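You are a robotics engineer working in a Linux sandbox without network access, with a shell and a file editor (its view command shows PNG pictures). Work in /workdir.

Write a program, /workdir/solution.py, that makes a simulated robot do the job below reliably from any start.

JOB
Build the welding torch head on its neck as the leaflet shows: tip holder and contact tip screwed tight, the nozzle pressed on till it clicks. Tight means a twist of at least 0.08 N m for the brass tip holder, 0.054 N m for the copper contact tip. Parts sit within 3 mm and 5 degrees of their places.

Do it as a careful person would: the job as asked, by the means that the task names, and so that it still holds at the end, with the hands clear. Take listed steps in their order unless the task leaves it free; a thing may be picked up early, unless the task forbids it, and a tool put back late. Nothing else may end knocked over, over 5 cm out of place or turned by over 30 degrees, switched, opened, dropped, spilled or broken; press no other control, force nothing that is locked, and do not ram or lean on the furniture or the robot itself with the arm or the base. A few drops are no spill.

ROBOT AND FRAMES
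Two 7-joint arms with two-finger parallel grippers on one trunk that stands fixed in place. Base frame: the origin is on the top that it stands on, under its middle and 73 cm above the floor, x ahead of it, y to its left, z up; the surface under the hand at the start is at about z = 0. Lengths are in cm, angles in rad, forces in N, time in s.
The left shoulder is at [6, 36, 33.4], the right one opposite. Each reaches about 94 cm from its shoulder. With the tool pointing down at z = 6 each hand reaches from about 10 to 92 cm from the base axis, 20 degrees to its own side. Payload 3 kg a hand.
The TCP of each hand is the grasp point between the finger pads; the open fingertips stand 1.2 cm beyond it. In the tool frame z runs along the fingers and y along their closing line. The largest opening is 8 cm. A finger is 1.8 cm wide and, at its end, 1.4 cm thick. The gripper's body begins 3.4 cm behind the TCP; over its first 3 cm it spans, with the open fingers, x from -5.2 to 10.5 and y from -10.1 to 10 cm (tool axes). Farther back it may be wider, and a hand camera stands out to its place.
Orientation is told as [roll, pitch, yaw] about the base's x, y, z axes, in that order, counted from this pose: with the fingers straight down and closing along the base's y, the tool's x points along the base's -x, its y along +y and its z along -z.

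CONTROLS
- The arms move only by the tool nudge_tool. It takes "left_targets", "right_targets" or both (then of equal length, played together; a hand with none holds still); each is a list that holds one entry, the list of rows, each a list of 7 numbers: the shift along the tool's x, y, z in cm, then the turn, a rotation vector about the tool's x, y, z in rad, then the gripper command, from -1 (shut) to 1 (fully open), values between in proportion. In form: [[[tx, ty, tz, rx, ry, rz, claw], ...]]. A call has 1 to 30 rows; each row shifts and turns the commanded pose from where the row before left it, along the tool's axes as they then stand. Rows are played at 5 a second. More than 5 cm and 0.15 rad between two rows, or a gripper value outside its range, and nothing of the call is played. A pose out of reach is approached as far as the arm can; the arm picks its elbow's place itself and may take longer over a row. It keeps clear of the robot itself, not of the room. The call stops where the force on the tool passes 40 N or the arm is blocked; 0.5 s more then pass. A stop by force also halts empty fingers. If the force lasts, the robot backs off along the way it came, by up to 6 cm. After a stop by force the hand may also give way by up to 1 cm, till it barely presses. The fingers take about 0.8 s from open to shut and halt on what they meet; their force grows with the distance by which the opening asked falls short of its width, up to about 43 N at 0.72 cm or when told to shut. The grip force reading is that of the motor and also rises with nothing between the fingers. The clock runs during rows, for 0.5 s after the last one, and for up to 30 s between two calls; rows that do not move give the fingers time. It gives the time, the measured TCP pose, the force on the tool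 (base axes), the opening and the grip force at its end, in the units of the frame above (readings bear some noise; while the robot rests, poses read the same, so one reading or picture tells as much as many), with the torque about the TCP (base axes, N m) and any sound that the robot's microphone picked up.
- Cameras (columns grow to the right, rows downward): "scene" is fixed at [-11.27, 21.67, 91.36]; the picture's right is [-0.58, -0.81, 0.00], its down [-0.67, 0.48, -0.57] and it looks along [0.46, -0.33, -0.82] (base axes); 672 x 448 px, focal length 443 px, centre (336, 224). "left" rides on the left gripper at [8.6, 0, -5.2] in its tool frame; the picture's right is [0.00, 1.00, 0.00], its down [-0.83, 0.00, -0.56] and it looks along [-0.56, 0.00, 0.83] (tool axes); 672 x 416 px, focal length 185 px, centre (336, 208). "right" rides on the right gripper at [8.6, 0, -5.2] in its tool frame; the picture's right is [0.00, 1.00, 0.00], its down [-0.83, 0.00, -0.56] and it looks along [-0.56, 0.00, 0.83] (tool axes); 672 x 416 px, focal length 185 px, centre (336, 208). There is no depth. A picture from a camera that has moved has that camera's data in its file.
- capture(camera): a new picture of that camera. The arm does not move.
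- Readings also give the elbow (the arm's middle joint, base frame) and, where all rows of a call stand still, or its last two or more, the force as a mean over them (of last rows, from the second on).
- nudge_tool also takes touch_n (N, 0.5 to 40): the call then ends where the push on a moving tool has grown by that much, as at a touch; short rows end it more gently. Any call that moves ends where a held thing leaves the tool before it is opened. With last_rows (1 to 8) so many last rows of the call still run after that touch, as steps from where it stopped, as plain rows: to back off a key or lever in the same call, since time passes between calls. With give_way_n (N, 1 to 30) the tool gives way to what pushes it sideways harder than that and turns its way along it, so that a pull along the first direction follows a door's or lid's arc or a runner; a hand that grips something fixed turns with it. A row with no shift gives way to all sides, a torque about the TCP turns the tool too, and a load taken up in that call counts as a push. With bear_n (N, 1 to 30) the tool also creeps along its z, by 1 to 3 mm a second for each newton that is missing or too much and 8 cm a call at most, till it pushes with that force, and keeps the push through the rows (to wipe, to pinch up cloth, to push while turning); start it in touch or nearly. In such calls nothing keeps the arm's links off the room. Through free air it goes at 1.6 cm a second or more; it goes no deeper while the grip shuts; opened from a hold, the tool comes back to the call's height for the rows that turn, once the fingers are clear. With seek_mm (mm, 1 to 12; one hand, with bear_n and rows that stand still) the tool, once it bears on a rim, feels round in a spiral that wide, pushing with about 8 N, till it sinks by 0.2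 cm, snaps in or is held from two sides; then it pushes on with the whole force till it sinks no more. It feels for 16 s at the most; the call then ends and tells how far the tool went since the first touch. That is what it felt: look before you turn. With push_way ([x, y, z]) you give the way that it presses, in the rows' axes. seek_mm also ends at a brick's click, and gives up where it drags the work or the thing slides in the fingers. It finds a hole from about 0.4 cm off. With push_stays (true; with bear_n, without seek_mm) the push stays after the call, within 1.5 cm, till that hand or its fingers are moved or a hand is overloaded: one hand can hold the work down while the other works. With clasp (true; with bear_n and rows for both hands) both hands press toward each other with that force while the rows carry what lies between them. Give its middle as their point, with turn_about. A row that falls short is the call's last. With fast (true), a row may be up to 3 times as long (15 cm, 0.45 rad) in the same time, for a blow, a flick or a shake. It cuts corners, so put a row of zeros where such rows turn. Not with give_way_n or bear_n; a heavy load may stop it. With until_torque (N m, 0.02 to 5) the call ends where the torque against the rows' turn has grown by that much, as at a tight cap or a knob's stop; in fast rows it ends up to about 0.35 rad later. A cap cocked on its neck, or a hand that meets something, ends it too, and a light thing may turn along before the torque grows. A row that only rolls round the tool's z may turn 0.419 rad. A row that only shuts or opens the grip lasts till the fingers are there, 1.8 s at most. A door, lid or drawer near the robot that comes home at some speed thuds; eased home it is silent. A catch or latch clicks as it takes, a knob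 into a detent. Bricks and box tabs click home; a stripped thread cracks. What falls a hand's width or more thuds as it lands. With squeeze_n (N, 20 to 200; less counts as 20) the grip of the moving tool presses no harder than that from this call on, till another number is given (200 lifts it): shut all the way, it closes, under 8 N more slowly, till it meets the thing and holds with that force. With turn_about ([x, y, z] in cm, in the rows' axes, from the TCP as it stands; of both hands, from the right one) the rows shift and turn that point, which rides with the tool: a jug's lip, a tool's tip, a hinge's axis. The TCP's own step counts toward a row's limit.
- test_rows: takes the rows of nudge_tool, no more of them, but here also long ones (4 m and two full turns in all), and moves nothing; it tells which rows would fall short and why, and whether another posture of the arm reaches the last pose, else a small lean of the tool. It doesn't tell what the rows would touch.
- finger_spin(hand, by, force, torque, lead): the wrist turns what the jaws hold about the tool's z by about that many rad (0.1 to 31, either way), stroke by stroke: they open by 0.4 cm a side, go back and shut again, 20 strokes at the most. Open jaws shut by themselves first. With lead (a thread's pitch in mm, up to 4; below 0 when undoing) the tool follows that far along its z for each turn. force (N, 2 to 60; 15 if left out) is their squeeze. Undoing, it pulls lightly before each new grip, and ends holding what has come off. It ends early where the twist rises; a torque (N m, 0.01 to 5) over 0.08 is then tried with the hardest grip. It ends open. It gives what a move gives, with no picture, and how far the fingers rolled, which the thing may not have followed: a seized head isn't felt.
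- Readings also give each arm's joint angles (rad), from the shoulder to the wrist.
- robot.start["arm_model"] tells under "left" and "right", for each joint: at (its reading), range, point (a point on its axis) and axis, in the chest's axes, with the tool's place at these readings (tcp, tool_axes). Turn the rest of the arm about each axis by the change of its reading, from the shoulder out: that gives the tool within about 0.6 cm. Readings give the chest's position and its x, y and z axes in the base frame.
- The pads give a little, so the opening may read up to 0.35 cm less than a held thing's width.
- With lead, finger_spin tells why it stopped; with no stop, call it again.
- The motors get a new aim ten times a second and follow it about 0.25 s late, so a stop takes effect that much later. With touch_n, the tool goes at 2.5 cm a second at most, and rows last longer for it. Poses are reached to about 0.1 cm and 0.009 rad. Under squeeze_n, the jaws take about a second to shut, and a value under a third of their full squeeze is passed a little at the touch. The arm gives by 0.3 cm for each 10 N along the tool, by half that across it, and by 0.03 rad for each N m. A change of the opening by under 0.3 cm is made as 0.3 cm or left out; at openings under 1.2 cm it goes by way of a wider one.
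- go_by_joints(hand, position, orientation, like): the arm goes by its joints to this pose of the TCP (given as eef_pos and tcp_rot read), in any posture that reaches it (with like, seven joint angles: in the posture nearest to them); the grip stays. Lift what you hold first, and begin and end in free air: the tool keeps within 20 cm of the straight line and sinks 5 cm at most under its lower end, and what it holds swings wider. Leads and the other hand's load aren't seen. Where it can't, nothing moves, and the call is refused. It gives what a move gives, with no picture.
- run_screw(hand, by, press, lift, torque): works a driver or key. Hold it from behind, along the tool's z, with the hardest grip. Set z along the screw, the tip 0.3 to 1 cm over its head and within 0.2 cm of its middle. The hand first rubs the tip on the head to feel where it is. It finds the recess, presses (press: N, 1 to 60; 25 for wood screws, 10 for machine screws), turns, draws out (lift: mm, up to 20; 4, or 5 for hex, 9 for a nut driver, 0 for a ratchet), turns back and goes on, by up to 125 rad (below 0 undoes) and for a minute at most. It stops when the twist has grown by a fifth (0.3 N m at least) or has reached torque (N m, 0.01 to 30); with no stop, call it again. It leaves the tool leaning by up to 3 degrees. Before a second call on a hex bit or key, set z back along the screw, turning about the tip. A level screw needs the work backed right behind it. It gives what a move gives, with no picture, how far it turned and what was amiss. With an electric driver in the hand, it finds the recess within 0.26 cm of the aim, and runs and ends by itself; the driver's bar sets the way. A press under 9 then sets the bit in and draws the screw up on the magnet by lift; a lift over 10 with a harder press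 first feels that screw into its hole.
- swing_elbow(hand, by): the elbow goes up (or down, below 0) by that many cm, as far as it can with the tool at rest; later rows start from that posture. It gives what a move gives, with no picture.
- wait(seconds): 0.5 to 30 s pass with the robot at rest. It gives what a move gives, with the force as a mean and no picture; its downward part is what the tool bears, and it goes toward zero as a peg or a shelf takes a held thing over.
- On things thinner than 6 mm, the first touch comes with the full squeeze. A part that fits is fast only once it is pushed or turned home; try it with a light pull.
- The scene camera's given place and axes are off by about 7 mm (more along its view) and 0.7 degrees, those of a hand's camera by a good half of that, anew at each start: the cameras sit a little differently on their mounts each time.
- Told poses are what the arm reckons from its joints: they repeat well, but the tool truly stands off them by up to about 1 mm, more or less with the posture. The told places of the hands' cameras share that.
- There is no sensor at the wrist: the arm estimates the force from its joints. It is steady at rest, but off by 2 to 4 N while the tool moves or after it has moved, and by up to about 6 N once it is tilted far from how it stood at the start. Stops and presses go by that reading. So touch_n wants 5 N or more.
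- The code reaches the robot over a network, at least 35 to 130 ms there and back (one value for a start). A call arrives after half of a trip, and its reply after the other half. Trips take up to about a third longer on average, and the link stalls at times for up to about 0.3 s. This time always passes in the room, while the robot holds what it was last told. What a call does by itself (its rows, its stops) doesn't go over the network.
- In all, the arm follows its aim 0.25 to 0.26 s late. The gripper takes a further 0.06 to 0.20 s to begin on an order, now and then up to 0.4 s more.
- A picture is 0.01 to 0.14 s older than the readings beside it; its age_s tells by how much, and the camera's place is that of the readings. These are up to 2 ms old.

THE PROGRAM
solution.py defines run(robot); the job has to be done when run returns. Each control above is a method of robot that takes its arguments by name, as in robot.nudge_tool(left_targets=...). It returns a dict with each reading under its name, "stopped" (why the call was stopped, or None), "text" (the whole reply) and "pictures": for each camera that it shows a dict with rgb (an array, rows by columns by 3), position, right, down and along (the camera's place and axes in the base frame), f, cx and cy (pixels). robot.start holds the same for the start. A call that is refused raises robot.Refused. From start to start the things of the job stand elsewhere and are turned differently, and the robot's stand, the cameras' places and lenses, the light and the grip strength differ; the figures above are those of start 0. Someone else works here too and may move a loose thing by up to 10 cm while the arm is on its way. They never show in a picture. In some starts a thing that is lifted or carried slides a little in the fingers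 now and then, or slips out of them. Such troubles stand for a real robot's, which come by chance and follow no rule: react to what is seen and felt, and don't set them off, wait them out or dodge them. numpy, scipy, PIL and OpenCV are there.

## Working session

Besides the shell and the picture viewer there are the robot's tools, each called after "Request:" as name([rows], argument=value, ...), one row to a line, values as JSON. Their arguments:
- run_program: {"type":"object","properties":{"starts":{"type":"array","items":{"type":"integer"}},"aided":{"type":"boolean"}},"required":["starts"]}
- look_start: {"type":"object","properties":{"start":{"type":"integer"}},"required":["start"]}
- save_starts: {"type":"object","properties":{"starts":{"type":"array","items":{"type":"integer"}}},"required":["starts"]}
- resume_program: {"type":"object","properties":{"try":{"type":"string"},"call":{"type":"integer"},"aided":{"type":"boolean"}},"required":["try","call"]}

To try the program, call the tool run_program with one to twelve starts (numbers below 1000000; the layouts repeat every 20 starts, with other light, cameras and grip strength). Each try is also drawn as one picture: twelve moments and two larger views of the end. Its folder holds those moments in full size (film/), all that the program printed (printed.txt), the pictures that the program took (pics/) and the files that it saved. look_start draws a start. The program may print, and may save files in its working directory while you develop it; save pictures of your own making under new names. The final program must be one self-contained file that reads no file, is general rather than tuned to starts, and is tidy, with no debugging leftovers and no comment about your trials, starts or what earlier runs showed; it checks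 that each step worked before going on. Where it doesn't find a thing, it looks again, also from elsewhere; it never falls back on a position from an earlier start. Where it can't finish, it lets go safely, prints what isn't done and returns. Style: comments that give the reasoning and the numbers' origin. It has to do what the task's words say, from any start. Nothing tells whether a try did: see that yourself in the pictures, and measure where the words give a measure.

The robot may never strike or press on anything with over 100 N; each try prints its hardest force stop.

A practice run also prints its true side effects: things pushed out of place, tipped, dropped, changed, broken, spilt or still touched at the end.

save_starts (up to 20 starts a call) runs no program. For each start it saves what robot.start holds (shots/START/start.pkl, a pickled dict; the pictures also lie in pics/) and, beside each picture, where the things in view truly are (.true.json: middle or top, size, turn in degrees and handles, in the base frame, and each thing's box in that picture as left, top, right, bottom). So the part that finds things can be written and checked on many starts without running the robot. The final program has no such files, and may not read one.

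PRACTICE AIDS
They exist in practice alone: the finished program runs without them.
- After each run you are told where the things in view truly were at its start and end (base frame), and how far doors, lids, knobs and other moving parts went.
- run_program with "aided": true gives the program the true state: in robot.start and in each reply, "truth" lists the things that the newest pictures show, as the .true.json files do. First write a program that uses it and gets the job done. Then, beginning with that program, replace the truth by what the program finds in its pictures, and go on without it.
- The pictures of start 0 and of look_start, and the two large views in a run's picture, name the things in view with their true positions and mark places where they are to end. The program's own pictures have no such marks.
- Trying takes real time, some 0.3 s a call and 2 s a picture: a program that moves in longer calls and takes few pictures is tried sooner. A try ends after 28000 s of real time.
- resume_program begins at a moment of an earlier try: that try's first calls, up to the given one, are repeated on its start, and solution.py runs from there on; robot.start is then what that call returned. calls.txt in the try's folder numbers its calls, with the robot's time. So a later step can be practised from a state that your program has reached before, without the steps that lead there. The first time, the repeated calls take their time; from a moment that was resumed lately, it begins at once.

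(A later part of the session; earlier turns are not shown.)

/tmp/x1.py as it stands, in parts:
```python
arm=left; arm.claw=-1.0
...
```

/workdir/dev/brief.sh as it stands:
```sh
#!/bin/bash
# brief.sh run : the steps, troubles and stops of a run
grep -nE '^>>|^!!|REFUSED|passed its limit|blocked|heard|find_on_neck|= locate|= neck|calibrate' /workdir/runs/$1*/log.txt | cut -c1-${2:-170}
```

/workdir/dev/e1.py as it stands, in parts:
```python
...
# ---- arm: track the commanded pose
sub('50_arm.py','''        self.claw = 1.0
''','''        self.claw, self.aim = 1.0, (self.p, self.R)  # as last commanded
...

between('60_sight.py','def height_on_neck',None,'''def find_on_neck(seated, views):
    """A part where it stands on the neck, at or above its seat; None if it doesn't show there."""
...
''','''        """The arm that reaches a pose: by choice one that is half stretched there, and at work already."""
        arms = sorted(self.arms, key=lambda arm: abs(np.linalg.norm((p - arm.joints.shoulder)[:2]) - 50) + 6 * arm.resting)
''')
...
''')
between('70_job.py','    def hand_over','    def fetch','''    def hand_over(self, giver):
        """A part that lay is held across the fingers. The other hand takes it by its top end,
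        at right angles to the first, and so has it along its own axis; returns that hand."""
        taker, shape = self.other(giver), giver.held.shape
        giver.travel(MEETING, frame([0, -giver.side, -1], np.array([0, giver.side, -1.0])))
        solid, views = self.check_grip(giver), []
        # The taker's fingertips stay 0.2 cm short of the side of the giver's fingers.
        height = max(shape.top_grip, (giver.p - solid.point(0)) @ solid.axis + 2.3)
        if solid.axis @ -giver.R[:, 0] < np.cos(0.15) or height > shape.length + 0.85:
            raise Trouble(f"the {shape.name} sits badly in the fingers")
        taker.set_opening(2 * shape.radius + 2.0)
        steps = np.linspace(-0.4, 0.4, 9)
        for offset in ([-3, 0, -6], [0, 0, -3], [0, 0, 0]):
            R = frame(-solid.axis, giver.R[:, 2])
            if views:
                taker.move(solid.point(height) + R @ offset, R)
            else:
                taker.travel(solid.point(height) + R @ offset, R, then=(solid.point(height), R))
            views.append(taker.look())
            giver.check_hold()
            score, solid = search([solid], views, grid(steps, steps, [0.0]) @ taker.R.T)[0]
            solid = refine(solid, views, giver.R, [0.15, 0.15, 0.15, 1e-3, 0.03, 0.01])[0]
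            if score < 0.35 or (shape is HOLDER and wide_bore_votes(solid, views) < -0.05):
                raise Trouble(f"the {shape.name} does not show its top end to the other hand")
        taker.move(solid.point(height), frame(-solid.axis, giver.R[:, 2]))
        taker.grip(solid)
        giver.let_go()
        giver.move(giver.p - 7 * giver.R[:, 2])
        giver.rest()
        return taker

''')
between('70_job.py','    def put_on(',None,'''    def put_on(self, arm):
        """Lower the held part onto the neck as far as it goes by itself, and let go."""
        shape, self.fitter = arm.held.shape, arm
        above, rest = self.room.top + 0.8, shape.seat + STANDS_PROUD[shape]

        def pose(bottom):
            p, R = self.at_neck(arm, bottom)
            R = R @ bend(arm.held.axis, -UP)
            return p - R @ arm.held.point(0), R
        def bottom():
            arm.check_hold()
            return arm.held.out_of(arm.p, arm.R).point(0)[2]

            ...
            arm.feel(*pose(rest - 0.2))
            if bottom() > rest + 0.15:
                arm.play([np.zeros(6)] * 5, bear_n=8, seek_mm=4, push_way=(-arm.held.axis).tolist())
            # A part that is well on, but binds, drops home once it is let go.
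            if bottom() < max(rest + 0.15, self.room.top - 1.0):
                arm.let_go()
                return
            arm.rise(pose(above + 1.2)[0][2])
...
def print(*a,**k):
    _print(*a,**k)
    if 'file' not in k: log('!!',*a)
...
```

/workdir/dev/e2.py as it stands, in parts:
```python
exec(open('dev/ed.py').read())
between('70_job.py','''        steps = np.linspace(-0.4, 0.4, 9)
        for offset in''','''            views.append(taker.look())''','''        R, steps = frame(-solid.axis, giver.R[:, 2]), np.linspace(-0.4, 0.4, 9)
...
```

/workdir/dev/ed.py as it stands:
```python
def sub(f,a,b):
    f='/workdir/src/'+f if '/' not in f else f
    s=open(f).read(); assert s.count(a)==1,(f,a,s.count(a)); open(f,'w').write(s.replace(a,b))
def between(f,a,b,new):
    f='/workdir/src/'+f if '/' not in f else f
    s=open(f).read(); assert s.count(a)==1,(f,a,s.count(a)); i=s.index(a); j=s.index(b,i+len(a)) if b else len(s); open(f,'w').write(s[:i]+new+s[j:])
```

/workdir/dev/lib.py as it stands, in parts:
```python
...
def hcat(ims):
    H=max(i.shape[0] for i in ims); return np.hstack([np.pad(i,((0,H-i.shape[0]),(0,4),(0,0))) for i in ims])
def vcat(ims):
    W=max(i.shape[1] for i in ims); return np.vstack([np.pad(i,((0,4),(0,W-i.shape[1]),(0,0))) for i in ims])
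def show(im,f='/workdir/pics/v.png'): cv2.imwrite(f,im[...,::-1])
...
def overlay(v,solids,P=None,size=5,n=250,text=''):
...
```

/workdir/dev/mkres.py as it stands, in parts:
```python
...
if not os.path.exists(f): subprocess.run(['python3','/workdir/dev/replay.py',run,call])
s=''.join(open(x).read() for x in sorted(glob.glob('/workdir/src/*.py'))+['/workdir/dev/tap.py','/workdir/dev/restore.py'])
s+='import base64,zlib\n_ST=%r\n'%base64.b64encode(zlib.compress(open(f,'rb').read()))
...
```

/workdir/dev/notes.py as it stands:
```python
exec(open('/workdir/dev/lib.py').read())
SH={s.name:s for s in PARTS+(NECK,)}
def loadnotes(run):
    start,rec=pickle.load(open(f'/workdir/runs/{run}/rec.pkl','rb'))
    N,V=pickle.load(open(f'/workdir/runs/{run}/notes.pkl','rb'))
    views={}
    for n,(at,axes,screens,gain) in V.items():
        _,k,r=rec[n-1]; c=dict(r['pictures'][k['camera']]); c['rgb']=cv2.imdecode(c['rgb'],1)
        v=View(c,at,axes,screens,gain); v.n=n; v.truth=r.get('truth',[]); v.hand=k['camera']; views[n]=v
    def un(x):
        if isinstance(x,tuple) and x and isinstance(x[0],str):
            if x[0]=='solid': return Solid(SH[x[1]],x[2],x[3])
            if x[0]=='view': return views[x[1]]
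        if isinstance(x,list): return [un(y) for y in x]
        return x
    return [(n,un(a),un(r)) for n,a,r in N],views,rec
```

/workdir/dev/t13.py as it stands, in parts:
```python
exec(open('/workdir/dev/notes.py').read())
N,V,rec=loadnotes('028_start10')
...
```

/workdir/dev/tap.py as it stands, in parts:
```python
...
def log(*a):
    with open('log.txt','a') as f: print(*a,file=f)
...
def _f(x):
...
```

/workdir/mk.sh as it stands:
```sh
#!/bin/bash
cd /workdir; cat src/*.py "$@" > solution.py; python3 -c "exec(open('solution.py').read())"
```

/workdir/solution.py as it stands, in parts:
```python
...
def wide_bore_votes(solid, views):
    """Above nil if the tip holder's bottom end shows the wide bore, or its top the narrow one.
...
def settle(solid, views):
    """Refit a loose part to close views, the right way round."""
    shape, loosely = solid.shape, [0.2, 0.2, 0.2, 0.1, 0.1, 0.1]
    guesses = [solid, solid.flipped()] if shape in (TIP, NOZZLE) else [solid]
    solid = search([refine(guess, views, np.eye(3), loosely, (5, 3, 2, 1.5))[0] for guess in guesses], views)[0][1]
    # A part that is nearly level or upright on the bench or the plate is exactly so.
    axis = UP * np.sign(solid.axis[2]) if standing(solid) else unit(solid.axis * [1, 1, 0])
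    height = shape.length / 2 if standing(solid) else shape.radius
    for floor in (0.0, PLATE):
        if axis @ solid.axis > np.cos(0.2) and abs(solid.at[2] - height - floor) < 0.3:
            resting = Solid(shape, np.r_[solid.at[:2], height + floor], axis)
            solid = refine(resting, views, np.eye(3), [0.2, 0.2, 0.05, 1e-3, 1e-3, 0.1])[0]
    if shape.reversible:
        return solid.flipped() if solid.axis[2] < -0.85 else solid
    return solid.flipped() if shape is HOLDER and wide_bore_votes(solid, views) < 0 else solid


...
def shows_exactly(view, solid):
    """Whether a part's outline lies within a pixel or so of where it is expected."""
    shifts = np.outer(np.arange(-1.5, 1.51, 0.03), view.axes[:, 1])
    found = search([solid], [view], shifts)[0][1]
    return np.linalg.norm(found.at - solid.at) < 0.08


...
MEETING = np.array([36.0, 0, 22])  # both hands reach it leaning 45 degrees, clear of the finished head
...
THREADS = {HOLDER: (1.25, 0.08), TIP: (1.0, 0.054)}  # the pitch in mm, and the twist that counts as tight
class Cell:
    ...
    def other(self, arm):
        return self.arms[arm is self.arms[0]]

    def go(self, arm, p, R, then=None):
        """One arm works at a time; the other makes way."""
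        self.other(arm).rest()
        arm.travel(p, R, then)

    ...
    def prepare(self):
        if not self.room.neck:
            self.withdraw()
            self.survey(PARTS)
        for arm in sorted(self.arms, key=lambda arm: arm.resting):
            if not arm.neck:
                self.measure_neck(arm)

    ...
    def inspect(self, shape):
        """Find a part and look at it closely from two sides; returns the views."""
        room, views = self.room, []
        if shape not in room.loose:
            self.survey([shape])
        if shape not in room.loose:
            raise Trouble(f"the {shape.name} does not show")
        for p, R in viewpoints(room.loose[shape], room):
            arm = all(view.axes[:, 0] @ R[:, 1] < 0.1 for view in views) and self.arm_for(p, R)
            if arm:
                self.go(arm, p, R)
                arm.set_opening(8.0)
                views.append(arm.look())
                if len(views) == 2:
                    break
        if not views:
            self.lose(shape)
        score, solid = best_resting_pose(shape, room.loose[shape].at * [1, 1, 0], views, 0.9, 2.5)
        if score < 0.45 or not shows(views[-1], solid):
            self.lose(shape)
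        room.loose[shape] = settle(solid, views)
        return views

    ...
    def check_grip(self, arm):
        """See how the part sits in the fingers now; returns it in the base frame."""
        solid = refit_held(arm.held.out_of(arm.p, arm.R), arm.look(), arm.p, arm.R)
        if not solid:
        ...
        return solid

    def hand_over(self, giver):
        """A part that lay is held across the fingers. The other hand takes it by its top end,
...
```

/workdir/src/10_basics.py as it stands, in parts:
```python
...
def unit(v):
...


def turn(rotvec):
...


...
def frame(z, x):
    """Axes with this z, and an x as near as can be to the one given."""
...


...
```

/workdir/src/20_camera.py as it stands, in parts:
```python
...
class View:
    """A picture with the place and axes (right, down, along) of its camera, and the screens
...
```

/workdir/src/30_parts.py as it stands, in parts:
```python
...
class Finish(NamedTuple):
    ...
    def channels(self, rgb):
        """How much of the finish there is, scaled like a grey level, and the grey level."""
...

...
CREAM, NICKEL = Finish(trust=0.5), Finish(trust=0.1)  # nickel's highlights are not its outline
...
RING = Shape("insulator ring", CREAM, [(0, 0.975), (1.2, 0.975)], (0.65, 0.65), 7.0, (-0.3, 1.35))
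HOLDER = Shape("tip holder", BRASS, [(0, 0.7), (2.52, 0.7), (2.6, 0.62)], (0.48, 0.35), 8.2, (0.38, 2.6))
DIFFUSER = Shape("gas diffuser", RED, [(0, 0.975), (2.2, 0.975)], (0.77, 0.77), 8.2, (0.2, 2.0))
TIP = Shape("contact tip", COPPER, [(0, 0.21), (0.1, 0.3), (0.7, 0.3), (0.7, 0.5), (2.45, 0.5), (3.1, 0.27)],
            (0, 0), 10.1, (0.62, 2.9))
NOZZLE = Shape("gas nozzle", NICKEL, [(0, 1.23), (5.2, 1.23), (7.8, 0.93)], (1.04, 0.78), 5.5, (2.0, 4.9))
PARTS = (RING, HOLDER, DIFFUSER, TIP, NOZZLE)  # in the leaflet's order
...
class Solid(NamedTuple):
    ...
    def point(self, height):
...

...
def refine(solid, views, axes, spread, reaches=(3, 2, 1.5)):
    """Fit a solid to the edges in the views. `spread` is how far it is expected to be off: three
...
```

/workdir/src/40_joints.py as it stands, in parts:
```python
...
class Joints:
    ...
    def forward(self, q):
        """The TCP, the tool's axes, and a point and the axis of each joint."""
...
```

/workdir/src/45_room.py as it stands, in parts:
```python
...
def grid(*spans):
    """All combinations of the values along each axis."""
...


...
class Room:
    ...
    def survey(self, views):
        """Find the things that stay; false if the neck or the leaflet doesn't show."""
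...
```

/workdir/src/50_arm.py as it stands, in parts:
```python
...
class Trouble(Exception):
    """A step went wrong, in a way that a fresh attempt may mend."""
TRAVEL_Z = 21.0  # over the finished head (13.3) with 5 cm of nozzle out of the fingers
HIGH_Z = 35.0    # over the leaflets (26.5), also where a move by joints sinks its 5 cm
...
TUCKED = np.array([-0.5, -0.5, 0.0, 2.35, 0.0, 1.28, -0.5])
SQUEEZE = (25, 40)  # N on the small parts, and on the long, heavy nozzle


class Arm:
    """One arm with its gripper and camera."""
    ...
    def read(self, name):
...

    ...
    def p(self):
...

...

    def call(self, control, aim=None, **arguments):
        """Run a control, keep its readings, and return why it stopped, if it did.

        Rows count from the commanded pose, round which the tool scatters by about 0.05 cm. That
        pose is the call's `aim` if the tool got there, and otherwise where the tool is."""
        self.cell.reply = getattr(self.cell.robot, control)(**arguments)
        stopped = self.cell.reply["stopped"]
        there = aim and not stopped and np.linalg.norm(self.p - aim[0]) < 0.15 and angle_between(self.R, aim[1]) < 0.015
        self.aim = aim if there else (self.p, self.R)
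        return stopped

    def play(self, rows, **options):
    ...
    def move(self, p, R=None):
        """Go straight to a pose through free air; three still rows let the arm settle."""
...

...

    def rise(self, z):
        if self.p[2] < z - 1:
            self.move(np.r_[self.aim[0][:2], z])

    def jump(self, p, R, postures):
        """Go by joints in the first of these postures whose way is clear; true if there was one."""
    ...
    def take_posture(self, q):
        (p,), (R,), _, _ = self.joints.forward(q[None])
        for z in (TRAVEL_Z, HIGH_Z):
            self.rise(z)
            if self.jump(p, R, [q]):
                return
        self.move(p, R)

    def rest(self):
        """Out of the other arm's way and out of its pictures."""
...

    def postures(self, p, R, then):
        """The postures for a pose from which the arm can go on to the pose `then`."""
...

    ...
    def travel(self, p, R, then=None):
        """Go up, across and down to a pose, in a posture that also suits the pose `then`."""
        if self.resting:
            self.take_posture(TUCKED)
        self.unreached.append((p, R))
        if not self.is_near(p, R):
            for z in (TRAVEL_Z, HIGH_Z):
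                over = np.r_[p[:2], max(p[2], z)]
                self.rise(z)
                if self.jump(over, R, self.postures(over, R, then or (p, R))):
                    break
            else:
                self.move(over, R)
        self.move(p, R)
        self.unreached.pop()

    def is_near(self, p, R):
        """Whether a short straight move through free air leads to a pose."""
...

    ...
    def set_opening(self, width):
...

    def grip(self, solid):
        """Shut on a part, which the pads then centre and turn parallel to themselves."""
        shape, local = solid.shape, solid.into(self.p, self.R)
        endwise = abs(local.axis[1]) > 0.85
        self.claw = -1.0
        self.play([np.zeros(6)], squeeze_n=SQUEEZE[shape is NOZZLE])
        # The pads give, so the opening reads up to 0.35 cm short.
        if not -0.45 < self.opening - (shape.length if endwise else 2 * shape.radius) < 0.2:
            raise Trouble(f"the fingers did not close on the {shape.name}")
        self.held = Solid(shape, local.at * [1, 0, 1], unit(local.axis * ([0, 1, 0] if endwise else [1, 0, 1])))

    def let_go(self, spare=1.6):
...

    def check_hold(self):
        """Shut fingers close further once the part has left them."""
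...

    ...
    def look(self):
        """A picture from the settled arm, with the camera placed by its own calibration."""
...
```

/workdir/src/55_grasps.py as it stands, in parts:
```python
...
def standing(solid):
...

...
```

```bash
cd /workdir && cat > dev/e3.py <<'EOF'
exec(open('dev/ed.py').read())
sub('60_sight.py','''    solid = search([refine(guess, views, np.eye(3), loosely, (5, 3, 2, 1.5))[0] for guess in guesses], views)[0][1]
''','''    # Only from the side does the tip's stub have another outline than its cone.
    square = [view for view in views if abs(unit(view.at - solid.at) @ solid.axis) < 0.4] or views
    solid = search([refine(guess, views, np.eye(3), loosely, (5, 3, 2, 1.5))[0] for guess in guesses], square)[0][1]
''')
sub('70_job.py','''look at it closely from two sides; returns the views."""''','''look at it closely, one that lies from its ends and its side; returns the views."""''')
sub('70_job.py','''                if len(views) == 2:
''','''                if len(views) == (2 if standing(room.loose[shape]) else 3):
''')
sub('30_parts.py','(0.62, 2.9)','(0.5, 2.8)')
sub('60_sight.py','''    return np.linalg.norm(found.at - solid.at) < 0.08''','''    return np.linalg.norm(found.at - solid.at) < 0.15''')
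sub('60_sight.py','within a pixel or so of','within two pixels or so of')
sub('50_arm.py','''SQUEEZE = (25, 40)  # N on the small parts, and on the long, heavy nozzle
''','')
sub('50_arm.py','squeeze_n=SQUEEZE[shape is NOZZLE])','squeeze_n=25 if shape in (RING, DIFFUSER) else 40)  # the others are metal')
between('50_arm.py','''        if not self.is_near(p, R):''','''        self.move(p, R)
        self.unreached.pop()''','''        if not self.is_near(p, R):
            # Failing all else, the wide swing is made close in, where it doesn't near the wall.
            for z, way in ((TRAVEL_Z, []), (HIGH_Z, []), (HIGH_Z, [np.array([26, p[1] / 2, HIGH_Z])])):
                over = np.r_[p[:2], max(p[2], z)]
                self.rise(z)
                if all(self.jump(place, R, self.postures(place, R, then or (p, R))) for place in way + [over]):
                    break
            else:
                self.move(over, R)
''')
sub('70_job.py','[:2]) - 50) + 6 * arm.resting)','[:2]) - 54) + 6 * arm.resting)')
sub('70_job.py','''            self.survey(PARTS)
''','''        while self.surveys < 3 and len(self.room.loose) < len(PARTS) or not self.room.neck:
            self.survey([shape for shape in PARTS if shape not in self.room.loose])
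''')
between('70_job.py','    def hand_over','    def fetch','''    def hand_over(self, giver):
        """A part that lay is held across the fingers. The other hand takes it by its top end,
        at right angles to the first, and so has it along its own axis; returns that hand."""
        taker, shape = self.other(giver), giver.held.shape
        giver.travel(MEETING, frame([0, -giver.side, -1], np.array([0, giver.side, -1.0])))
        solid, views = self.check_grip(giver), []

        def pose(offset, roll=0.0):
            # The taker's fingertips stay 0.2 cm short of the side of the giver's fingers.
            height = max(shape.top_grip, (giver.p - solid.point(0)) @ solid.axis + 2.3)
            if solid.axis @ -giver.R[:, 0] < np.cos(0.2) or height > shape.length + 0.85:
                raise Trouble(f"the {shape.name} sits badly in the fingers")
            R = frame(-solid.axis, giver.R[:, 2])
            return solid.point(height) + R @ offset, R @ turn([0, 0, roll])

        taker.set_opening(2 * shape.radius + 2.0)
        self.room.loose[shape] = solid  # to be kept clear of
        try:
            taker.travel(*pose([-3, 0, -6]), then=pose([0, 0, 0]))
        finally:
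            del self.room.loose[shape]
        # The first view shows the top end; the second, with the wrist rolled, how deep the part
        # sits in the giver's fingers, which is where it will sit across the taker's.
        roll, steps = 1.3 * np.sign(taker.roll_room()), np.linspace(-0.4, 0.4, 9)
        for offset, roll in (([-3, 0, -6], 0), ([0, 0, -4], roll), ([0, 0, -4], 0), ([0, 0, 0], 0)):
            taker.move(*pose(offset, roll))
            views.append(taker.look())
            giver.check_hold()
            shifts = grid(steps, steps, steps if len(views) == 2 else [0.0]) @ taker.R.T
            score, solid = search([solid], views, shifts)[0]
            solid = refine(solid, views, giver.R, [0.15, 0.15, 0.15, 1e-3, 0.03, 0.01])[0]
            if score < 0.35 or (shape is HOLDER and wide_bore_votes(solid, views) < -0.05):
                raise Trouble(f"the {shape.name} does not show its top end to the other hand")
        taker.move(*pose([0, 0, 0]))
        taker.grip(solid)
        giver.let_go()
        giver.move(giver.p - 7 * giver.R[:, 2])
        giver.rest()
        return taker

''')
sub('50_arm.py','''    def call(self, control''','''    def roll_room(self):
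        """How much farther the wrist can roll one way about the tool's z than the other."""
        q = self.read("joint angles")
        return (self.joints.range[6].mean() - q[6]) * (self.joints.forward(q[None])[3][0, 6] @ self.R[:, 2])

    def call(self, control''')
between('70_job.py','''            if bottom() > rest + 0.15:
                arm.play(''','''                arm.let_go()
                return''','''            # A screw goes on by a mere 0.3 cm, so only the feel tells its hole from its rim.
            # Another part that is well on, but binds, drops home once it is let go.
            if (shape in THREADS or bottom() > rest + 0.15) and arm.seek():
                on = bottom() < rest + (0.4 if shape in THREADS else 0.15)
            else:
                on = shape not in THREADS and bottom() < rest + 0.15
            if on or bottom() < self.room.top - 1.0:
''')
sub('50_arm.py','''    def rise(self''','''    def seek(self):
        """Feel round with the held part for a hole or a peg; true if it is then held sideways."""
        stopped = self.play([np.zeros(6)] * 5, bear_n=8, seek_mm=4, push_way=(-self.held.axis).tolist())
        return "held from two sides" in (stopped or "")

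    def rise(self''')
open('dev/tap.py','a').write('''_search=search
def search(g,v,*a,**k):
    r=_search(g,v,*a,**k)
    if len(g)==2 and g[0].shape in (TIP,NOZZLE): log('  = ways',[v_.n for v_ in v],_f(r))
    return r
_grip=Arm.grip
def _g(s,solid): _grip(s,solid); log('  = grip',_f(solid),'held',_f(s.held))
Arm.grip=_g
''')
EOF
python3 dev/e3.py && ./mk.sh dev/tap.py; grep -n "def put_on" -A36 src/70_job.py | tail -22
```

```text
292-            self.go(arm, *pose(above + 1.2), then=pose(rest))
293-            self.check_grip(arm)
294-            arm.move(*pose(above))
295-            arm.feel(*pose(rest - 0.2))
296-            # A screw goes on by a mere 0.3 cm, so only the feel tells its hole from its rim.
297-            # Another part that is well on, but binds, drops home once it is let go.
298-            if (shape in THREADS or bottom() > rest + 0.15) and arm.seek():
299-                on = bottom() < rest + (0.4 if shape in THREADS else 0.15)
300-            else:
301-                on = shape not in THREADS and bottom() < rest + 0.15
302-            if on or bottom() < self.room.top - 1.0:
303-                arm.let_go()
304-                return
305-            arm.rise(pose(above + 1.2)[0][2])
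306-        raise Trouble(f"the {shape.name} catches on a rim")
307-
308-    def take_hold(self, arm, shape, height):
309-        """Open fingers round the part on the neck, centred on it."""
310-        self.go(arm, *self.at_neck(arm, height + 2.5))
311-        arm.set_opening(2 * shape.radius + 1.0)
312-        arm.feel(*self.at_neck(arm, height))
313-
```

```bash
cd /workdir && cat > dev/e4.py <<'EOF'
exec(open('dev/ed.py').read())
between('70_job.py','''            # A screw goes on by a mere''','''                arm.let_go()
                return''','''            if shape in THREADS:  # it goes on by a mere 0.3 cm, so only the feel tells hole from rim
                on = arm.seek() and bottom() < rest + 0.4
            else:  # a part that is well on, but binds, drops home once it is let go
                if bottom() > rest + 0.15:
                    arm.seek()
                on = bottom() < max(rest + 0.15, self.room.top - 1.0)
            if on:
''')
EOF
python3 dev/e4.py && ./mk.sh dev/tap.py
```

```text
(no output)
```

Request:
run_program(starts=[3,12], aided=true)

```text
start 3: the program ran to its end; ended at 771 s after 338 calls; force stops 0; side effects: torch tip is still touched; picture: runs/031_start3/film.png
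truly, at the start (base frame, cm): insulator ring middle [35.2, -5.9, 0.6], turned 22.0 degrees; gas diffuser middle [27.0, -7.7, 1.1], turned 127.0 degrees; brass tip holder middle [35.0, 24.9, 0.7], turned -82.0 degrees; copper contact tip middle [44.6, 4.2, 0.5], turned 16.0 degrees; gas nozzle middle [19.5, -5.5, 1.2], turned -11.0 degrees; torch head leaflet middle [60.0, 8.1, 13.3], turned -84.0 degrees; striped capacitor middle [42.0, -21.5, 3.5], turned -90.0 degrees; board relay middle [42.5, -27.9, 2.1], turned 0.0 degrees; striped capacitor middle [35.0, -21.5, 3.5], turned 0.0 degrees; board relay middle [35.5, -27.9, 2.1], turned 0.0 degrees; pink parts pad middle [35.0, -24.5, 0.6], turned -90.0 degrees; power board leaflet middle [62.4, -45.0, 13.3], turned -90.0 degrees; striped capacitor middle [28.0, -21.5, 3.5], turned -180.0 degrees; ring choke middle [28.0, -27.9, 2.6], turned 0.0 degrees; contact tip rack middle [26.0, 0.5, 0.6], turned -90.0 degrees
truly, at the end (base frame, cm): insulator ring middle [37.0, 7.0, 7.6], turned -21.0 degrees; gas diffuser middle [37.0, 7.0, 9.3], turned 41.0 degrees; brass tip holder middle [37.0, 7.0, 9.5], turned -123.0 degrees; copper contact tip middle [55.9, -62.0, 36.6], turned 20.0 degrees; gas nozzle middle [19.5, -5.5, 1.2], turned -11.0 degrees; power board leaflet middle [62.4, -45.0, 13.3], turned -90.0 degrees; grey parts pad middle [35.0, -65.5, 1.1], turned -90.0 degrees
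Attempt 1: the insulator ring does not show.
Attempt 1: the contact tip sits badly in the fingers.
Attempt 2: there is no free place on the bench.
Attempt 3: there is no free place on the bench.
Attempt 4: there is no free place on the bench.
Attempt 5: there is no free place on the bench.
Attempt 6: there is no free place on the bench.
Attempt 7: there is no free place on the bench.
Attempt 8: there is no free place on the bench.
Attempt 1: there is no free place on the bench.
Attempt 2: there is no free place on the bench.
Attempt 3: there is no free place on the bench.
Attempt 4: there is no free place on the bench.
Attempt 5: there is no free place on the bench.
Attempt 6: there is no free place on the bench.
Attempt 7: there is no free place on the bench.
Attempt 8: there is no free place on the bench.
Not fitted: contact tip, gas nozzle.

start 12: the program ran to its end; ended at 1215 s after 536 calls; force stops 0; side effects: none; picture: runs/031_start12/film.png
truly, at the start (base frame, cm): insulator ring middle [37.2, 12.8, 0.6], turned 124.0 degrees; gas diffuser middle [32.3, -10.4, 1.1], turned -24.0 degrees; brass tip holder middle [23.7, 6.5, 0.7], turned 41.0 degrees; gas nozzle middle [20.9, 0.0, 1.2], turned 118.0 degrees; torch head leaflet middle [52.9, 2.2, 13.3], turned -96.0 degrees; striped capacitor middle [37.0, -31.5, 3.5], turned -90.0 degrees
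truly, at the end (base frame, cm): insulator ring middle [32.0, -3.0, 7.6], turned 154.0 degrees; gas diffuser middle [32.0, -3.0, 9.3], turned -53.0 degrees; brass tip holder middle [32.0, -3.0, 9.5], turned -36.0 degrees; copper contact tip middle [32.0, -3.0, 11.7], turned -18.0 degrees; gas nozzle middle [32.1, -3.0, 9.5], turned -61.0 degrees; power board leaflet middle [57.4, -55.0, 13.3], turned -90.0 degrees
Attempt 1: the left hand did not get where it was sent.
Attempt 2: the left hand did not get where it was sent.
Attempt 1: the gas diffuser is not where it was seen.
The torch head is built.
```

```bash
cd /workdir; dev/brief.sh 031_start12 150 | grep -vE 'inspect|calibrate|>> fit|recover'; grep -E 'ways' runs/031_start12/log.txt | cut -c1-170 | head -20; grep -E 'went since' runs/031_start*/log.txt | sed -E 's/.*log.txt:(#[0-9]+).*(stopped in row . \([a-z]* hand\): .{25}).*(went since[^]]*\]).*/\1 \2 \3/' | cut -c1-200
```

```text
3:>> park ()
8:>> survey (, (insulator ring, tip holder, gas diffuser, contact tip, gas nozzle))
51:  = locate ['ring@[37.04 12.74  0.63]/[-0.01 -0.01  1.  ]', 'holder@[23.54  6.47  0.75]/[ 0.76  0.65 -0.03]', 'diffuser@[ 32.2 -10.4   1.2]/[-0.01 
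52:>> measure_neck (, right)
62:  = neck right [32.023, -3.024, 7.892]
63:>> measure_neck (, left)
77:  = neck left [32.012, -3.005, 7.884]
97:>> straddle (, contact tip, (v73, v78, v83))
117:>> set_down (, left)
141:>> straddle (, insulator ring, (v108, v113))
159:>> put_on (, right)
174:  = find_on_neck (ring@[32.02 -3.02  7.6 ]/[0. 0. 1.], (v135, v137)) -> ring@[31.99 -3.02  7.58]/[ 0. -0.  1.] 0.3s
198:>> straddle (, tip holder, (v142, v147, v155))
216:>> set_down (, left)
225:!! Attempt 1: the left hand did not get where it was sent.
251:>> straddle (, tip holder, (v176, v183, v190))
256:#194 go_by_joints REFUSED [ 19.  -22.1  35. ] it found no way there; nothing moved
257:#195 go_by_joints REFUSED [ 19.  -22.1  35. ] it found no way there; nothing moved
258:#196 go_by_joints REFUSED [ 19.  -22.1  35. ] it found no way there; nothing moved
259:#197 go_by_joints REFUSED [ 19.  -22.1  35. ] it found no way there; nothing moved
262:!! Attempt 2: the left hand did not get where it was sent.
288:>> straddle (, tip holder, (v204, v211, v218))
306:>> set_down (, left)
334:>> straddle (, tip holder, (v240, v245, v250))
354:>> hand_over (, right)
382:>> put_on (, left)
398:  = find_on_neck (holder@[32.01 -3.    9.5 ]/[0. 0. 1.], (v294, v296)) -> holder@[32.04 -2.98  9.93]/[-0. -0.  1.] 0.3s
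399:>> screw (, left, holder@[32.04 -2.98  9.93]/[-0. -0.  1.])
416:  = find_on_neck (holder@[32.01 -3.    9.5 ]/[0. 0. 1.], (v310, v312)) -> holder@[32.05 -2.99  9.42]/[-0. -0.  1.] 0.3s
429:!! Attempt 1: the gas diffuser is not where it was seen.
434:>> survey (, (gas diffuser))
455:  = locate ['diffuser@[ 25.95 -11.44   1.15]/[0.02 0.02 1.  ]'] neck [31.89 -3.    8.  ] 3s
470:>> straddle (, gas diffuser, (v350, v355))
488:>> put_on (, left)
503:  = find_on_neck (diffuser@[32.01 -3.    9.3 ]/[0. 0. 1.], (v377, v379)) -> diffuser@[32.   -2.99  9.38]/[-0. -0.  1.] 0.3s
527:>> straddle (, contact tip, (v387, v392, v397))
547:>> hand_over (, right)
571:>> put_on (, left)
587:  = find_on_neck (tip@[32.01 -3.   11.65]/[0. 0. 1.], (v441, v443)) -> tip@[32.03 -3.01 12.  ]/[-0.01  0.01  1.  ] 0.3s
588:>> screw (, left, tip@[32.03 -3.01 12.  ]/[-0.01  0.01  1.  ])
605:  = find_on_neck (tip@[32.01 -3.   11.65]/[0. 0. 1.], (v457, v459)) -> tip@[32.04 -2.99 11.58]/[-0.01  0.01  1.  ] 0.3s
626:>> straddle (, gas nozzle, (v464, v469, v474))
646:>> hand_over (, left)
670:>> put_on (, right)
686:  = find_on_neck (nozzle@[32.02 -3.02  9.4 ]/[0. 0. 1.], (v518, v520)) -> nozzle@[32.15 -2.99  9.15]/[0.02 0.01 1.  ] 0.3s
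687:>> press (, right, nozzle@[32.15 -2.99  9.15]/[0.02 0.01 1.  ])
693:#525 nudge r t 1195.5 [32.02, -2.99, 10.28] [0.002, -0.002, 0.501] op 2.46 F [1.7, -2.0, 1.9] targets=8 touch_n=25 stopped in row 7 (right hand): 
702:  = find_on_neck (nozzle@[32.02 -3.02  9.4 ]/[0. 0. 1.], (v531, v533)) -> nozzle@[32.14 -2.95  9.28]/[0.01 0.02 1.  ] 0.3s
703:>> park ()
707:!! The torch head is built.
  = ways [78, 83] ((0.808, tip@[35.44 -3.18  1.22]/[-0.95 -0.3  -0.07]), (0.769, tip@[35.42 -3.2   1.27]/[0.95 0.3  0.1 ]))
  = ways [78, 83] ((0.814, tip@[35.42 -3.19  1.18]/[-0.95 -0.3  -0.01]), (0.761, tip@[35.39 -3.21  1.22]/[0.95 0.3  0.03]))
  = ways [78, 83] ((0.814, tip@[35.42 -3.19  1.17]/[-0.95 -0.3  -0.01]), (0.761, tip@[35.39 -3.21  1.22]/[0.95 0.3  0.03]))
  = ways [397] ((0.780, tip@[26.03 17.92  0.47]/[-0.02  1.   -0.03]), (0.683, tip@[26.03 17.93  0.46]/[ 0.01 -1.   -0.03]))
  = ways [397] ((0.777, tip@[26.04 17.92  0.49]/[-0.01  1.   -0.04]), (0.698, tip@[26.03 18.02  0.46]/[ 0.02 -1.    0.06]))
  = ways [397] ((0.778, tip@[26.03 17.92  0.47]/[-0.02  1.   -0.03]), (0.702, tip@[26.03 17.99  0.46]/[ 0.02 -1.    0.03]))
  = ways [474] ((0.793, nozzle@[20.92 -0.01  1.15]/[0.88 0.47 0.  ]), (0.642, nozzle@[20.77 -0.1   1.17]/[-0.88 -0.47  0.06]))
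  = ways [474] ((0.790, nozzle@[20.93  0.    1.17]/[ 0.88  0.47 -0.  ]), (0.631, nozzle@[20.74 -0.11  1.18]/[-0.88 -0.47  0.05]))
  = ways [474] ((0.786, nozzle@[20.93  0.    1.19]/[ 0.88  0.47 -0.01]), (0.644, nozzle@[20.79 -0.07  1.16]/[-0.88 -0.48  0.07]))
#288 stopped in row 5 (left hand): it sank and bears again,  went since the first touch: [-0.01, 0.01, 0.0]
#435 stopped in row 5 (left hand): it sank and bears again,  went since the first touch: [-0.01, 0.01, 0.0]
#512 stopped in row 5 (right hand): it sank and bears again,  went since the first touch: [0.16, 0.06, -4.01]
#171 stopped in row 5 (left hand): it sank and bears again,  went since the first touch: [-0.07, 0.05, -0.01]
#244 stopped in row 5 (left hand): it sank and bears again,  went since the first touch: [-0.01, 0.01, 0.0]
#295 stopped in row 5 (left hand): it sank and bears again,  went since the first touch: [-0.06, 0.05, -0.01]
```

```bash
cd /workdir && dev/brief.sh 031_start3 250 | grep -E 'locate|find_on' | cut -c1-250; n=$(grep -n 'sits badly' runs/031_start3/log.txt | cut -d: -f1); sed -n "$((n-32)),${n}p" runs/031_start3/log.txt | sed -E 's/(ring|diffuser|holder|nozzle) \[[^]]*\]\/[0-9]+ ?//g' | cut -c1-220
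```

```text
51:  = locate ['None', 'holder@[34.89 24.98  0.6 ]/[-0.15  0.99 -0.02]', 'diffuser@[26.86 -7.66  1.26]/[0.01 0.04 1.  ]', 'tip@[44.5   4.26  0.42]/[-0.95 -0.3   0.11]', 'nozzle@[19.41 -5.45  1.18]/[-0.2  -0.98  0.02]'] neck [36.91  7.    8.  ] 18s
72:  = locate ['None'] neck [36.91  7.    8.  ] 4s
93:  = locate ['None'] neck [36.91  7.    8.  ] 5s
143:  = locate ['None'] neck [36.91  7.    8.  ] 4s
168:  = locate ['ring@[34.98 -5.8   0.66]/[0.03 0.   1.  ]'] neck [36.91  7.    8.  ] 4s
214:  = find_on_neck (ring@[36.98  6.95  7.6 ]/[0. 0. 1.], (v177, v179)) -> ring@[36.92  6.96  7.61]/[-0. -0.  1.] 0.2s
318:  = find_on_neck (holder@[36.98  6.95  9.5 ]/[0. 0. 1.], (v250, v252)) -> holder@[36.97  7.    9.99]/[-0.   -0.01  1.  ] 0.3s
336:  = find_on_neck (holder@[36.98  6.95  9.5 ]/[0. 0. 1.], (v266, v268)) -> holder@[37.    6.99  9.42]/[-0.   -0.01  1.  ] 0.2s
385:  = find_on_neck (diffuser@[36.98  6.95  9.3 ]/[0. 0. 1.], (v301, v303)) -> diffuser@[36.94  6.98  9.36]/[-0.  0.  1.] 0.3s
#319 nudge r t 723.7 [44.22, 5.21, 11.39] [-0.002, 0.002, -1.264] op 7.99 F [-0.7, 0.7, 1.3] targets=7 
#320 nudge r t 724.5 [44.22, 5.21, 11.4] [-0.002, 0.002, -1.264] op 7.99 F [-0.7, 0.7, 1.4] targets=1 
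#321 capture right tip [44.6, 4.2, 0.5]/90 
  = shows (v321, tip@[44.68  4.24  0.54]/[ 0.95  0.29 -0.06]) -> True 0.0s
  = ways [316, 321] ((0.796, tip@[44.68  4.24  0.55]/[ 0.95  0.29 -0.08]), (0.713, tip@[44.7   4.23  0.6 ]/[-0.95 -0.28  0.16]))
  = settle (tip@[44.68  4.24  0.54]/[ 0.95  0.29 -0.06], (v308, v316, v321)) -> tip@[44.69  4.25  0.49]/[ 0.96  0.28 -0.  ] 0.2s
>> straddle (, contact tip, (v308, v316, v321))
  = choose_grasp (, tip@[44.69  4.25  0.49]/[ 0.96  0.28 -0.  ]) -> (right, pass p[43.69  3.96  1.33] rpy[-0.  0. 16.] op2.6 c-0.39) 0.0s
#322 nudge r t 727.4 [44.23, 5.15, 20.99] [-0.002, 0.002, -1.264] op 7.99 F [-1.2, 0.8, 1.4] targets=7 
#323 go_by r t 730.0 [43.69, 3.94, 21.02] [0.0, 0.003, 0.282] op 7.99 F [1.0, 0.7, 0.8] 
#324 nudge r t 732.3 [43.7, 3.95, 4.88] [0.0, 0.003, 0.281] op 7.99 F [1.1, 0.6, 0.7] targets=9 
#325 nudge r t 734.3 [43.71, 3.95, 4.88] [0.0, 0.003, 0.281] op 2.61 F [1.0, 0.6, 0.7] targets=1 
#326 capture right tip [44.6, 4.2, 0.5]/90 
  = shows (v326, tip@[44.69  4.25  0.49]/[ 0.96  0.28 -0.  ]) -> True 0.0s
  = ways [316, 321] ((0.793, tip@[44.71  4.25  0.57]/[ 0.95  0.28 -0.11]), (0.748, tip@[44.83  4.28  0.53]/[-0.95 -0.28  0.12]))
  = settle (tip@[44.69  4.25  0.49]/[ 0.96  0.28 -0.  ], (v308, v316, v321, v326)) -> tip@[44.69  4.26  0.46]/[ 0.96  0.28 -0.  ] 0.2s
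#327 nudge r t 736.0 [43.72, 3.95, 4.4] [0.0, 0.003, 0.281] op 2.61 F [-0.7, 0.5, 1.2] targets=4 
#328 nudge r t 739.0 [43.76, 3.96, 1.32] [0.0, 0.003, 0.281] op 2.61 F [0.3, 1.1, 0.3] targets=12 touch_n=7.0 
#329 capture right tip [44.6, 4.2, 0.5]/90 
  = shows (v329, tip@[44.69  4.26  0.46]/[ 0.96  0.28 -0.  ]) -> True 0.0s
  = ways [316, 321] ((0.798, tip@[44.69  4.24  0.54]/[ 0.95  0.29 -0.04]), (0.749, tip@[44.74  4.25  0.55]/[-0.95 -0.3   0.05]))
  = settle (tip@[44.69  4.26  0.46]/[ 0.96  0.28 -0.  ], (v308, v316, v321, v326, v329)) -> tip@[44.7   4.24  0.49]/[ 0.96  0.29 -0.  ] 0.2s
#330 nudge r t 740.7 [43.75, 3.96, 1.33] [0.0, 0.004, 0.298] op 2.61 F [0.4, 0.7, 1.4] targets=4 
#331 nudge r t 742.1 [43.76, 3.94, 1.32] [0.0, 0.004, 0.298] op 0.86 F [0.2, 0.7, 2.0] targets=1 squeeze=40 
  = grip tip@[44.7   4.24  0.49]/[ 0.96  0.29 -0.  ] held tip@[-1.   -0.    0.84]/[-1. -0. -0.]
#332 nudge r t 744.7 [43.7, 3.93, 21.0] [0.0, 0.004, 0.298] op 0.86 F [0.4, 0.5, 1.7] targets=10 
>> hand_over (, right)
#333 go_by r t 749.1 [35.96, 0.01, 21.99] [0.004, -0.785, 1.562] op 0.86 F [-0.9, 2.4, 3.7] 
#334 nudge r t 750.5 [35.97, 0.01, 21.98] [0.004, -0.784, 1.571] op 0.86 F [-0.8, 3.1, 2.6] targets=4 
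#335 capture right tip [35.9, 1.5, 21.9]/61 
  = refit_held (tip@[35.97  1.31 22.09]/[-0.    0.7   0.71], v335, [35.97  0.01 21.98], [[ 0.   -1.   -0.  ] [-0.71 -0.    0.71] [-0.71  0.   -0.71]) -> tip@[35.97  1.27 21.94]/[-0.    0.91  0.41] 0.1s
#336 nudge l t 753.5 [54.98, 62.12, 37.77] [-0.033, 0.054, -0.084] op 3.0 F [-0.1, 1.4, -2.3] targets=1 
!! Attempt 1: the contact tip sits badly in the fingers.
```

```bash
cd /workdir && f() { sed -n "$1" runs/031_start12/log.txt | sed -E 's/(ring|diffuser|tip) \[[^]]*\]\/[0-9]+ ?//g; s/stopped in row/sir/; s/targets=/n/' | grep -vE '= (shows|settle|wide)' | cut -c1-${2:-190}; }; f 670,702p 230; echo; f 198,225p;  f 251,262p; f 288,290p
```

```text
>> put_on (, right)
#507 go_by r t 1159.7 [31.98, -3.0, 20.99] [0.001, 0.002, 0.501] op 2.46 F [1.6, 1.6, -0.2] 
#508 nudge r t 1161.1 [32.0, -3.08, 19.91] [0.001, 0.0, 0.501] op 2.46 F [2.1, -1.6, 2.4] n4 
#509 capture right holder [32.0, -3.0, 9.5]/0 nozzle [32.0, -3.1, 18.9]/1
  = refit_held (nozzle@[32.02 -3.07 18.99]/[ 0. -0.  1.], v509, [32.   -3.08 19.91], [[-0.88 -0.48 -0.  ] [-0.48  0.88  0.  ] [ 0.    0.   -1.  ]) -> nozzle@[32.14 -3.   19.31]/[-0.13 -0.07  0.99] 0.1s
#510 nudge r t 1162.8 [31.98, -3.02, 18.43] [0.0, 0.154, 0.501] op 2.46 F [1.1, -1.7, 0.5] n5 
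#511 nudge r t 1165.6 [32.04, -3.0, 15.84] [0.0, 0.152, 0.501] op 2.46 F [3.2, -0.3, 1.5] n28 touch_n=7.0 sir 11 (right hand): the force on the tool changed by as mu
#512 nudge r t 1175.4 [32.21, -2.95, 11.81] [0.009, 0.16, 0.494] op 2.46 F [2.1, -1.4, 0.7] n5 bear_n=8 seek_mm=4 sir 5 (right hand): it sank and bears again, or is held fro the right tool went since the first touch: [0.16, 0.06, 
#513 nudge r t 1176.4 [32.21, -2.95, 11.81] [0.009, 0.16, 0.494] op 4.06 F [2.3, -1.3, 0.3] n1 
#514 nudge r t 1178.0 [32.19, -2.94, 16.33] [0.009, 0.16, 0.494] op 4.06 F [1.8, -0.8, -0.7] n5 
#515 nudge r t 1178.9 [32.19, -2.94, 16.32] [0.009, 0.16, 0.494] op 5.95 F [1.7, -1.0, -0.7] n1 
#516 nudge r t 1180.5 [31.95, -3.05, 16.27] [0.0, 0.001, 0.501] op 5.95 F [0.6, -1.6, -1.4] n5 
#517 nudge r t 1183.8 [32.07, -3.04, 16.21] [-0.002, -0.002, -0.799] op 5.95 F [2.0, -0.5, -1.7] n14 
#518 capture right holder [32.0, -3.0, 9.5]/0 nozzle [32.1, -3.0, 10.6]/1
#519 nudge r t 1187.3 [32.05, -3.05, 16.25] [0.0, 0.004, 0.499] op 5.95 F [0.7, -1.2, -2.8] n14 
#520 capture right holder [32.0, -3.0, 9.5]/0 nozzle [32.1, -3.0, 10.6]/1
  = find_on_neck (nozzle@[32.02 -3.02  9.4 ]/[0. 0. 1.], (v518, v520)) -> nozzle@[32.15 -2.99  9.15]/[0.02 0.01 1.  ] 0.3s
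>> press (, right, nozzle@[32.15 -2.99  9.15]/[0.02 0.01 1.  ])
#521 nudge r t 1189.2 [32.03, -2.99, 12.59] [0.0, 0.004, 0.499] op 5.95 F [0.5, -0.3, -1.0] n5 
#522 nudge r t 1190.4 [32.03, -2.99, 12.59] [0.0, 0.004, 0.499] op 3.46 F [0.5, -0.3, -0.9] n1 
#523 nudge r t 1192.6 [32.0, -2.98, 10.83] [0.0, 0.004, 0.499] op 3.46 F [2.8, 0.7, 0.7] n11 touch_n=7.0 sir 8 (right hand): the force on the tool changed by as muc
#524 nudge r t 1193.6 [32.0, -2.99, 10.83] [0.0, 0.004, 0.499] op 2.46 F [3.0, 0.8, 0.9] n1 squeeze=40 
  = grip nozzle@[32.15 -2.99  9.15]/[0.02 0.01 1.  ] held nozzle@[-0.14 -0.    1.68]/[-0.02  0.   -1.  ]
#525 nudge r t 1195.5 [32.02, -2.99, 10.28] [0.002, -0.002, 0.501] op 2.46 F [1.7, -2.0, 1.9] n8 touch_n=25 sir 7 (right hand): the force on the tool changed by as muc heard: snap
#526 nudge r t 1196.5 [32.02, -2.99, 10.28] [0.002, -0.002, 0.501] op 4.06 F [2.6, -1.1, 0.9] n1 
#527 nudge r t 1198.2 [32.05, -3.05, 16.33] [0.002, 0.0, 0.499] op 4.06 F [1.7, 0.9, -1.2] n6 
#528 nudge r t 1199.2 [32.05, -3.04, 16.33] [0.002, 0.0, 0.499] op 5.98 F [1.7, 0.9, -1.2] n1 
#529 nudge r t 1200.6 [32.06, -3.0, 16.21] [0.002, 0.0, 0.499] op 5.98 F [1.9, 0.6, -0.5] n4 
#530 nudge r t 1204.0 [32.04, -3.03, 16.17] [-0.003, 0.002, -0.801] op 5.98 F [1.0, -1.2, 0.2] n14 
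#531 capture right holder [32.0, -3.0, 9.5]/0 nozzle [32.1, -3.0, 9.5]/1
#532 nudge r t 1207.4 [32.01, -3.0, 16.17] [0.0, 0.005, 0.498] op 5.98 F [0.9, -0.2, 0.5] n14 
#533 capture right holder [32.0, -3.0, 9.5]/0 nozzle [32.1, -3.0, 9.5]/1
  = find_on_neck (nozzle@[32.02 -3.02  9.4 ]/[0. 0. 1.], (v531, v533)) -> nozzle@[32.14 -2.95  9.28]/[0.01 0.02 1.  ] 0.3s

>> straddle (, tip holder, (v142, v147, v155))
  = choose_grasp (, holder@[23.68  6.51  0.66]/[ 0.76  0.65 -0.  ]) -> (left, shift p[23.68  6.51  1.33] rpy[ -0.   0. -49.] op3.6 c-0.52) 0.7s
#156 nudge l t 311.7 [23.71, 6.52, 4.85] [0.002, 0.003, -0.859] op 8.0 F [-0.3, 0.7, 0.1] n4 
#157 nudge l t 312.8 [23.71, 6.52, 4.85] [0.002, 0.003, -0.859] op 3.55 F [-0.3, 0.6, 0.1] n1 
#158 capture left holder [23.7, 6.5, 0.7]/90 nozzle [20.9, 0.0, 1.2]/90
#159 nudge l t 314.4 [23.7, 6.53, 4.36] [0.001, 0.003, -0.867] op 3.55 F [1.0, -0.3, 0.8] n4 
#160 nudge l t 317.4 [23.7, 6.46, 1.39] [0.001, 0.003, -0.867] op 3.55 F [2.4, -0.4, -0.1] n12 touch_n=7.0 
#161 capture left holder [23.7, 6.5, 0.7]/90 nozzle [20.9, 0.0, 1.2]/90
#162 nudge l t 319.1 [23.7, 6.46, 1.39] [0.001, 0.003, -0.867] op 3.55 F [2.4, -0.4, -0.1] n4 
#163 nudge l t 320.2 [23.69, 6.47, 1.37] [0.001, 0.003, -0.867] op 2.59 F [2.4, -0.4, -0.1] n1 squeeze=40 
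  = grip holder@[23.71  6.49  0.64]/[ 0.76  0.65 -0.  ] held holder@[0.02 0.   0.75]/[0. 1. 0.]
#164 nudge l t 322.8 [23.7, 6.47, 20.99] [0.002, 0.0, -0.867] op 2.59 F [1.8, -0.3, -0.9] n10 
>> set_down (, left)
#165 go_by l t 329.2 [17.98, -22.02, 20.99] [0.002, 0.005, 1.571] op 2.59 F [2.3, 0.8, -2.0] 
#166 nudge l t 331.5 [17.98, -21.96, 3.97] [0.002, 0.002, 1.571] op 2.59 F [2.2, 0.7, -1.3] n9 
#167 nudge l t 334.3 [18.0, -21.99, 1.44] [0.002, 0.002, 1.571] op 2.59 F [1.1, -0.6, 0.5] n11 touch_n=7.0 
#168 nudge l t 335.4 [18.0, -21.99, 1.44] [0.002, 0.002, 1.571] op 4.19 F [1.1, -0.6, 0.8] n1 
#169 nudge l t 337.0 [17.96, -21.96, 6.06] [0.002, 0.002, 1.571] op 4.19 F [2.4, -0.5, -1.4] n5 
>> inspect (, tip holder)
#170 nudge l t 339.2 [17.99, -21.95, 20.98] [0.002, 0.002, 1.571] op 4.19 F [0.3, -0.2, -1.4] n8 
#171 nudge l t 340.2 [18.0, -22.0, 22.91] [0.002, 0.002, 1.571] op 4.19 F [1.8, 0.7, -1.9] n8 
!! Attempt 1: the left hand did not get where it was sent.
>> straddle (, tip holder, (v176, v183, v190))
  = choose_grasp (, holder@[ 18.04 -22.13   0.66]/[-1.   -0.01 -0.  ]) -> (left, pass p[ 18.96 -22.12   1.33] rpy[   0.    0. -179.] op3.0 c-1.14) 0.0s
#191 nudge l t 377.4 [21.01, -22.01, 21.02] [-0.002, 0.0, -0.001] op 7.97 F [1.8, 0.1, -3.0] n8 
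#192 nudge l t 379.8 [21.05, -21.97, 35.02] [-0.002, 0.0, -0.001] op 7.97 F [1.5, 0.5, -0.5] n8 
#193 go_by l t 385.2 [26.01, -11.06, 34.97] [0.004, 0.002, -3.135] op 7.97 F [1.6, -0.4, -0.5] 
#194 go_by_joints REFUSED [ 19.  -22.1  35. ] it found no way there; nothing moved
#195 go_by_joints REFUSED [ 19.  -22.1  35. ] it found no way there; nothing moved
#196 go_by_joints REFUSED [ 19.  -22.1  35. ] it found no way there; nothing moved
#197 go_by_joints REFUSED [ 19.  -22.1  35. ] it found no way there; nothing moved
#198 nudge l t 387.8 [19.1, -21.94, 35.03] [0.002, 0.0, -3.133] op 7.97 F [3.2, 2.1, -1.7] n8 
#199 nudge l t 388.5 [19.07, -21.95, 34.89] [0.002, 0.0, -3.133] op 7.97 F [3.4, 1.6, -1.4] n14 
!! Attempt 2: the left hand did not get where it was sent.
>> straddle (, tip holder, (v204, v211, v218))
  = choose_grasp (, holder@[ 18.02 -22.16   0.64]/[-1. -0. -0.]) -> (left, shift p[ 18.02 -22.16   1.47] rpy[ 0. 10.  0.] op2.4 c-0.96) 0.8s
#219 nudge l t 428.6 [17.97, -22.17, 4.98] [0.0, 0.169, 0.005] op 7.97 F [4.4, 0.1, -1.6] n5 
```

```bash
cd /workdir && cat > dev/t14.py <<'EOF'
exec(open('/workdir/dev/notes.py').read())
N,V,rec=loadnotes('031_start12')
ims=[];ch=[]
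for n,a,r in N:
    if n in('refit_held','find_on_neck') and a[0].shape is NOZZLE:
        for v in (a[1] if isinstance(a[1],list) else [a[1]])[-1:]:
            t=[t for t in v.truth if t['name'].endswith('nozzle')][0]
            T=a[0]._replace(at=np.array(t['centre']))
            print(n,v.n,t['centre'],t['tilt'],r.at,search([T],[v])[0][0],search([r],[v])[0][0])
            ims.append(overlay(v,[r,T],size=10,n=310,text=str(v.n)))
            w=View(dict(rgb=np.repeat(NICKEL.channels(v.rgb)[...,:1]*3+70,3,2),f=v.f,cx=v.centre[0],cy=v.centre[1]),v.at,v.axes,v.screens)
            ch.append(overlay(w,[],P=r.at,size=10,n=310))
show(vcat([hcat(ims),hcat(ch)]))
EOF
python3 dev/t14.py
```

```text
refit_held 488 [36.0, -1.4, 23.2] 45 [36.014 -1.456 23.205] 0.5615205683259883 0.5988596554460197
refit_held 509 [32.0, -3.1, 18.9] 1 [32.142 -3.001 19.313] 0.18822499770152418 0.20512327363219443
find_on_neck 520 [32.1, -3.0, 10.6] 1 [32.15  -2.985  9.146] 0.4943478232935855 0.5433172143023947
find_on_neck 533 [32.1, -3.0, 9.5] 1 [32.144 -2.951  9.275] 0.5064395666122437 0.5481428258559283
```

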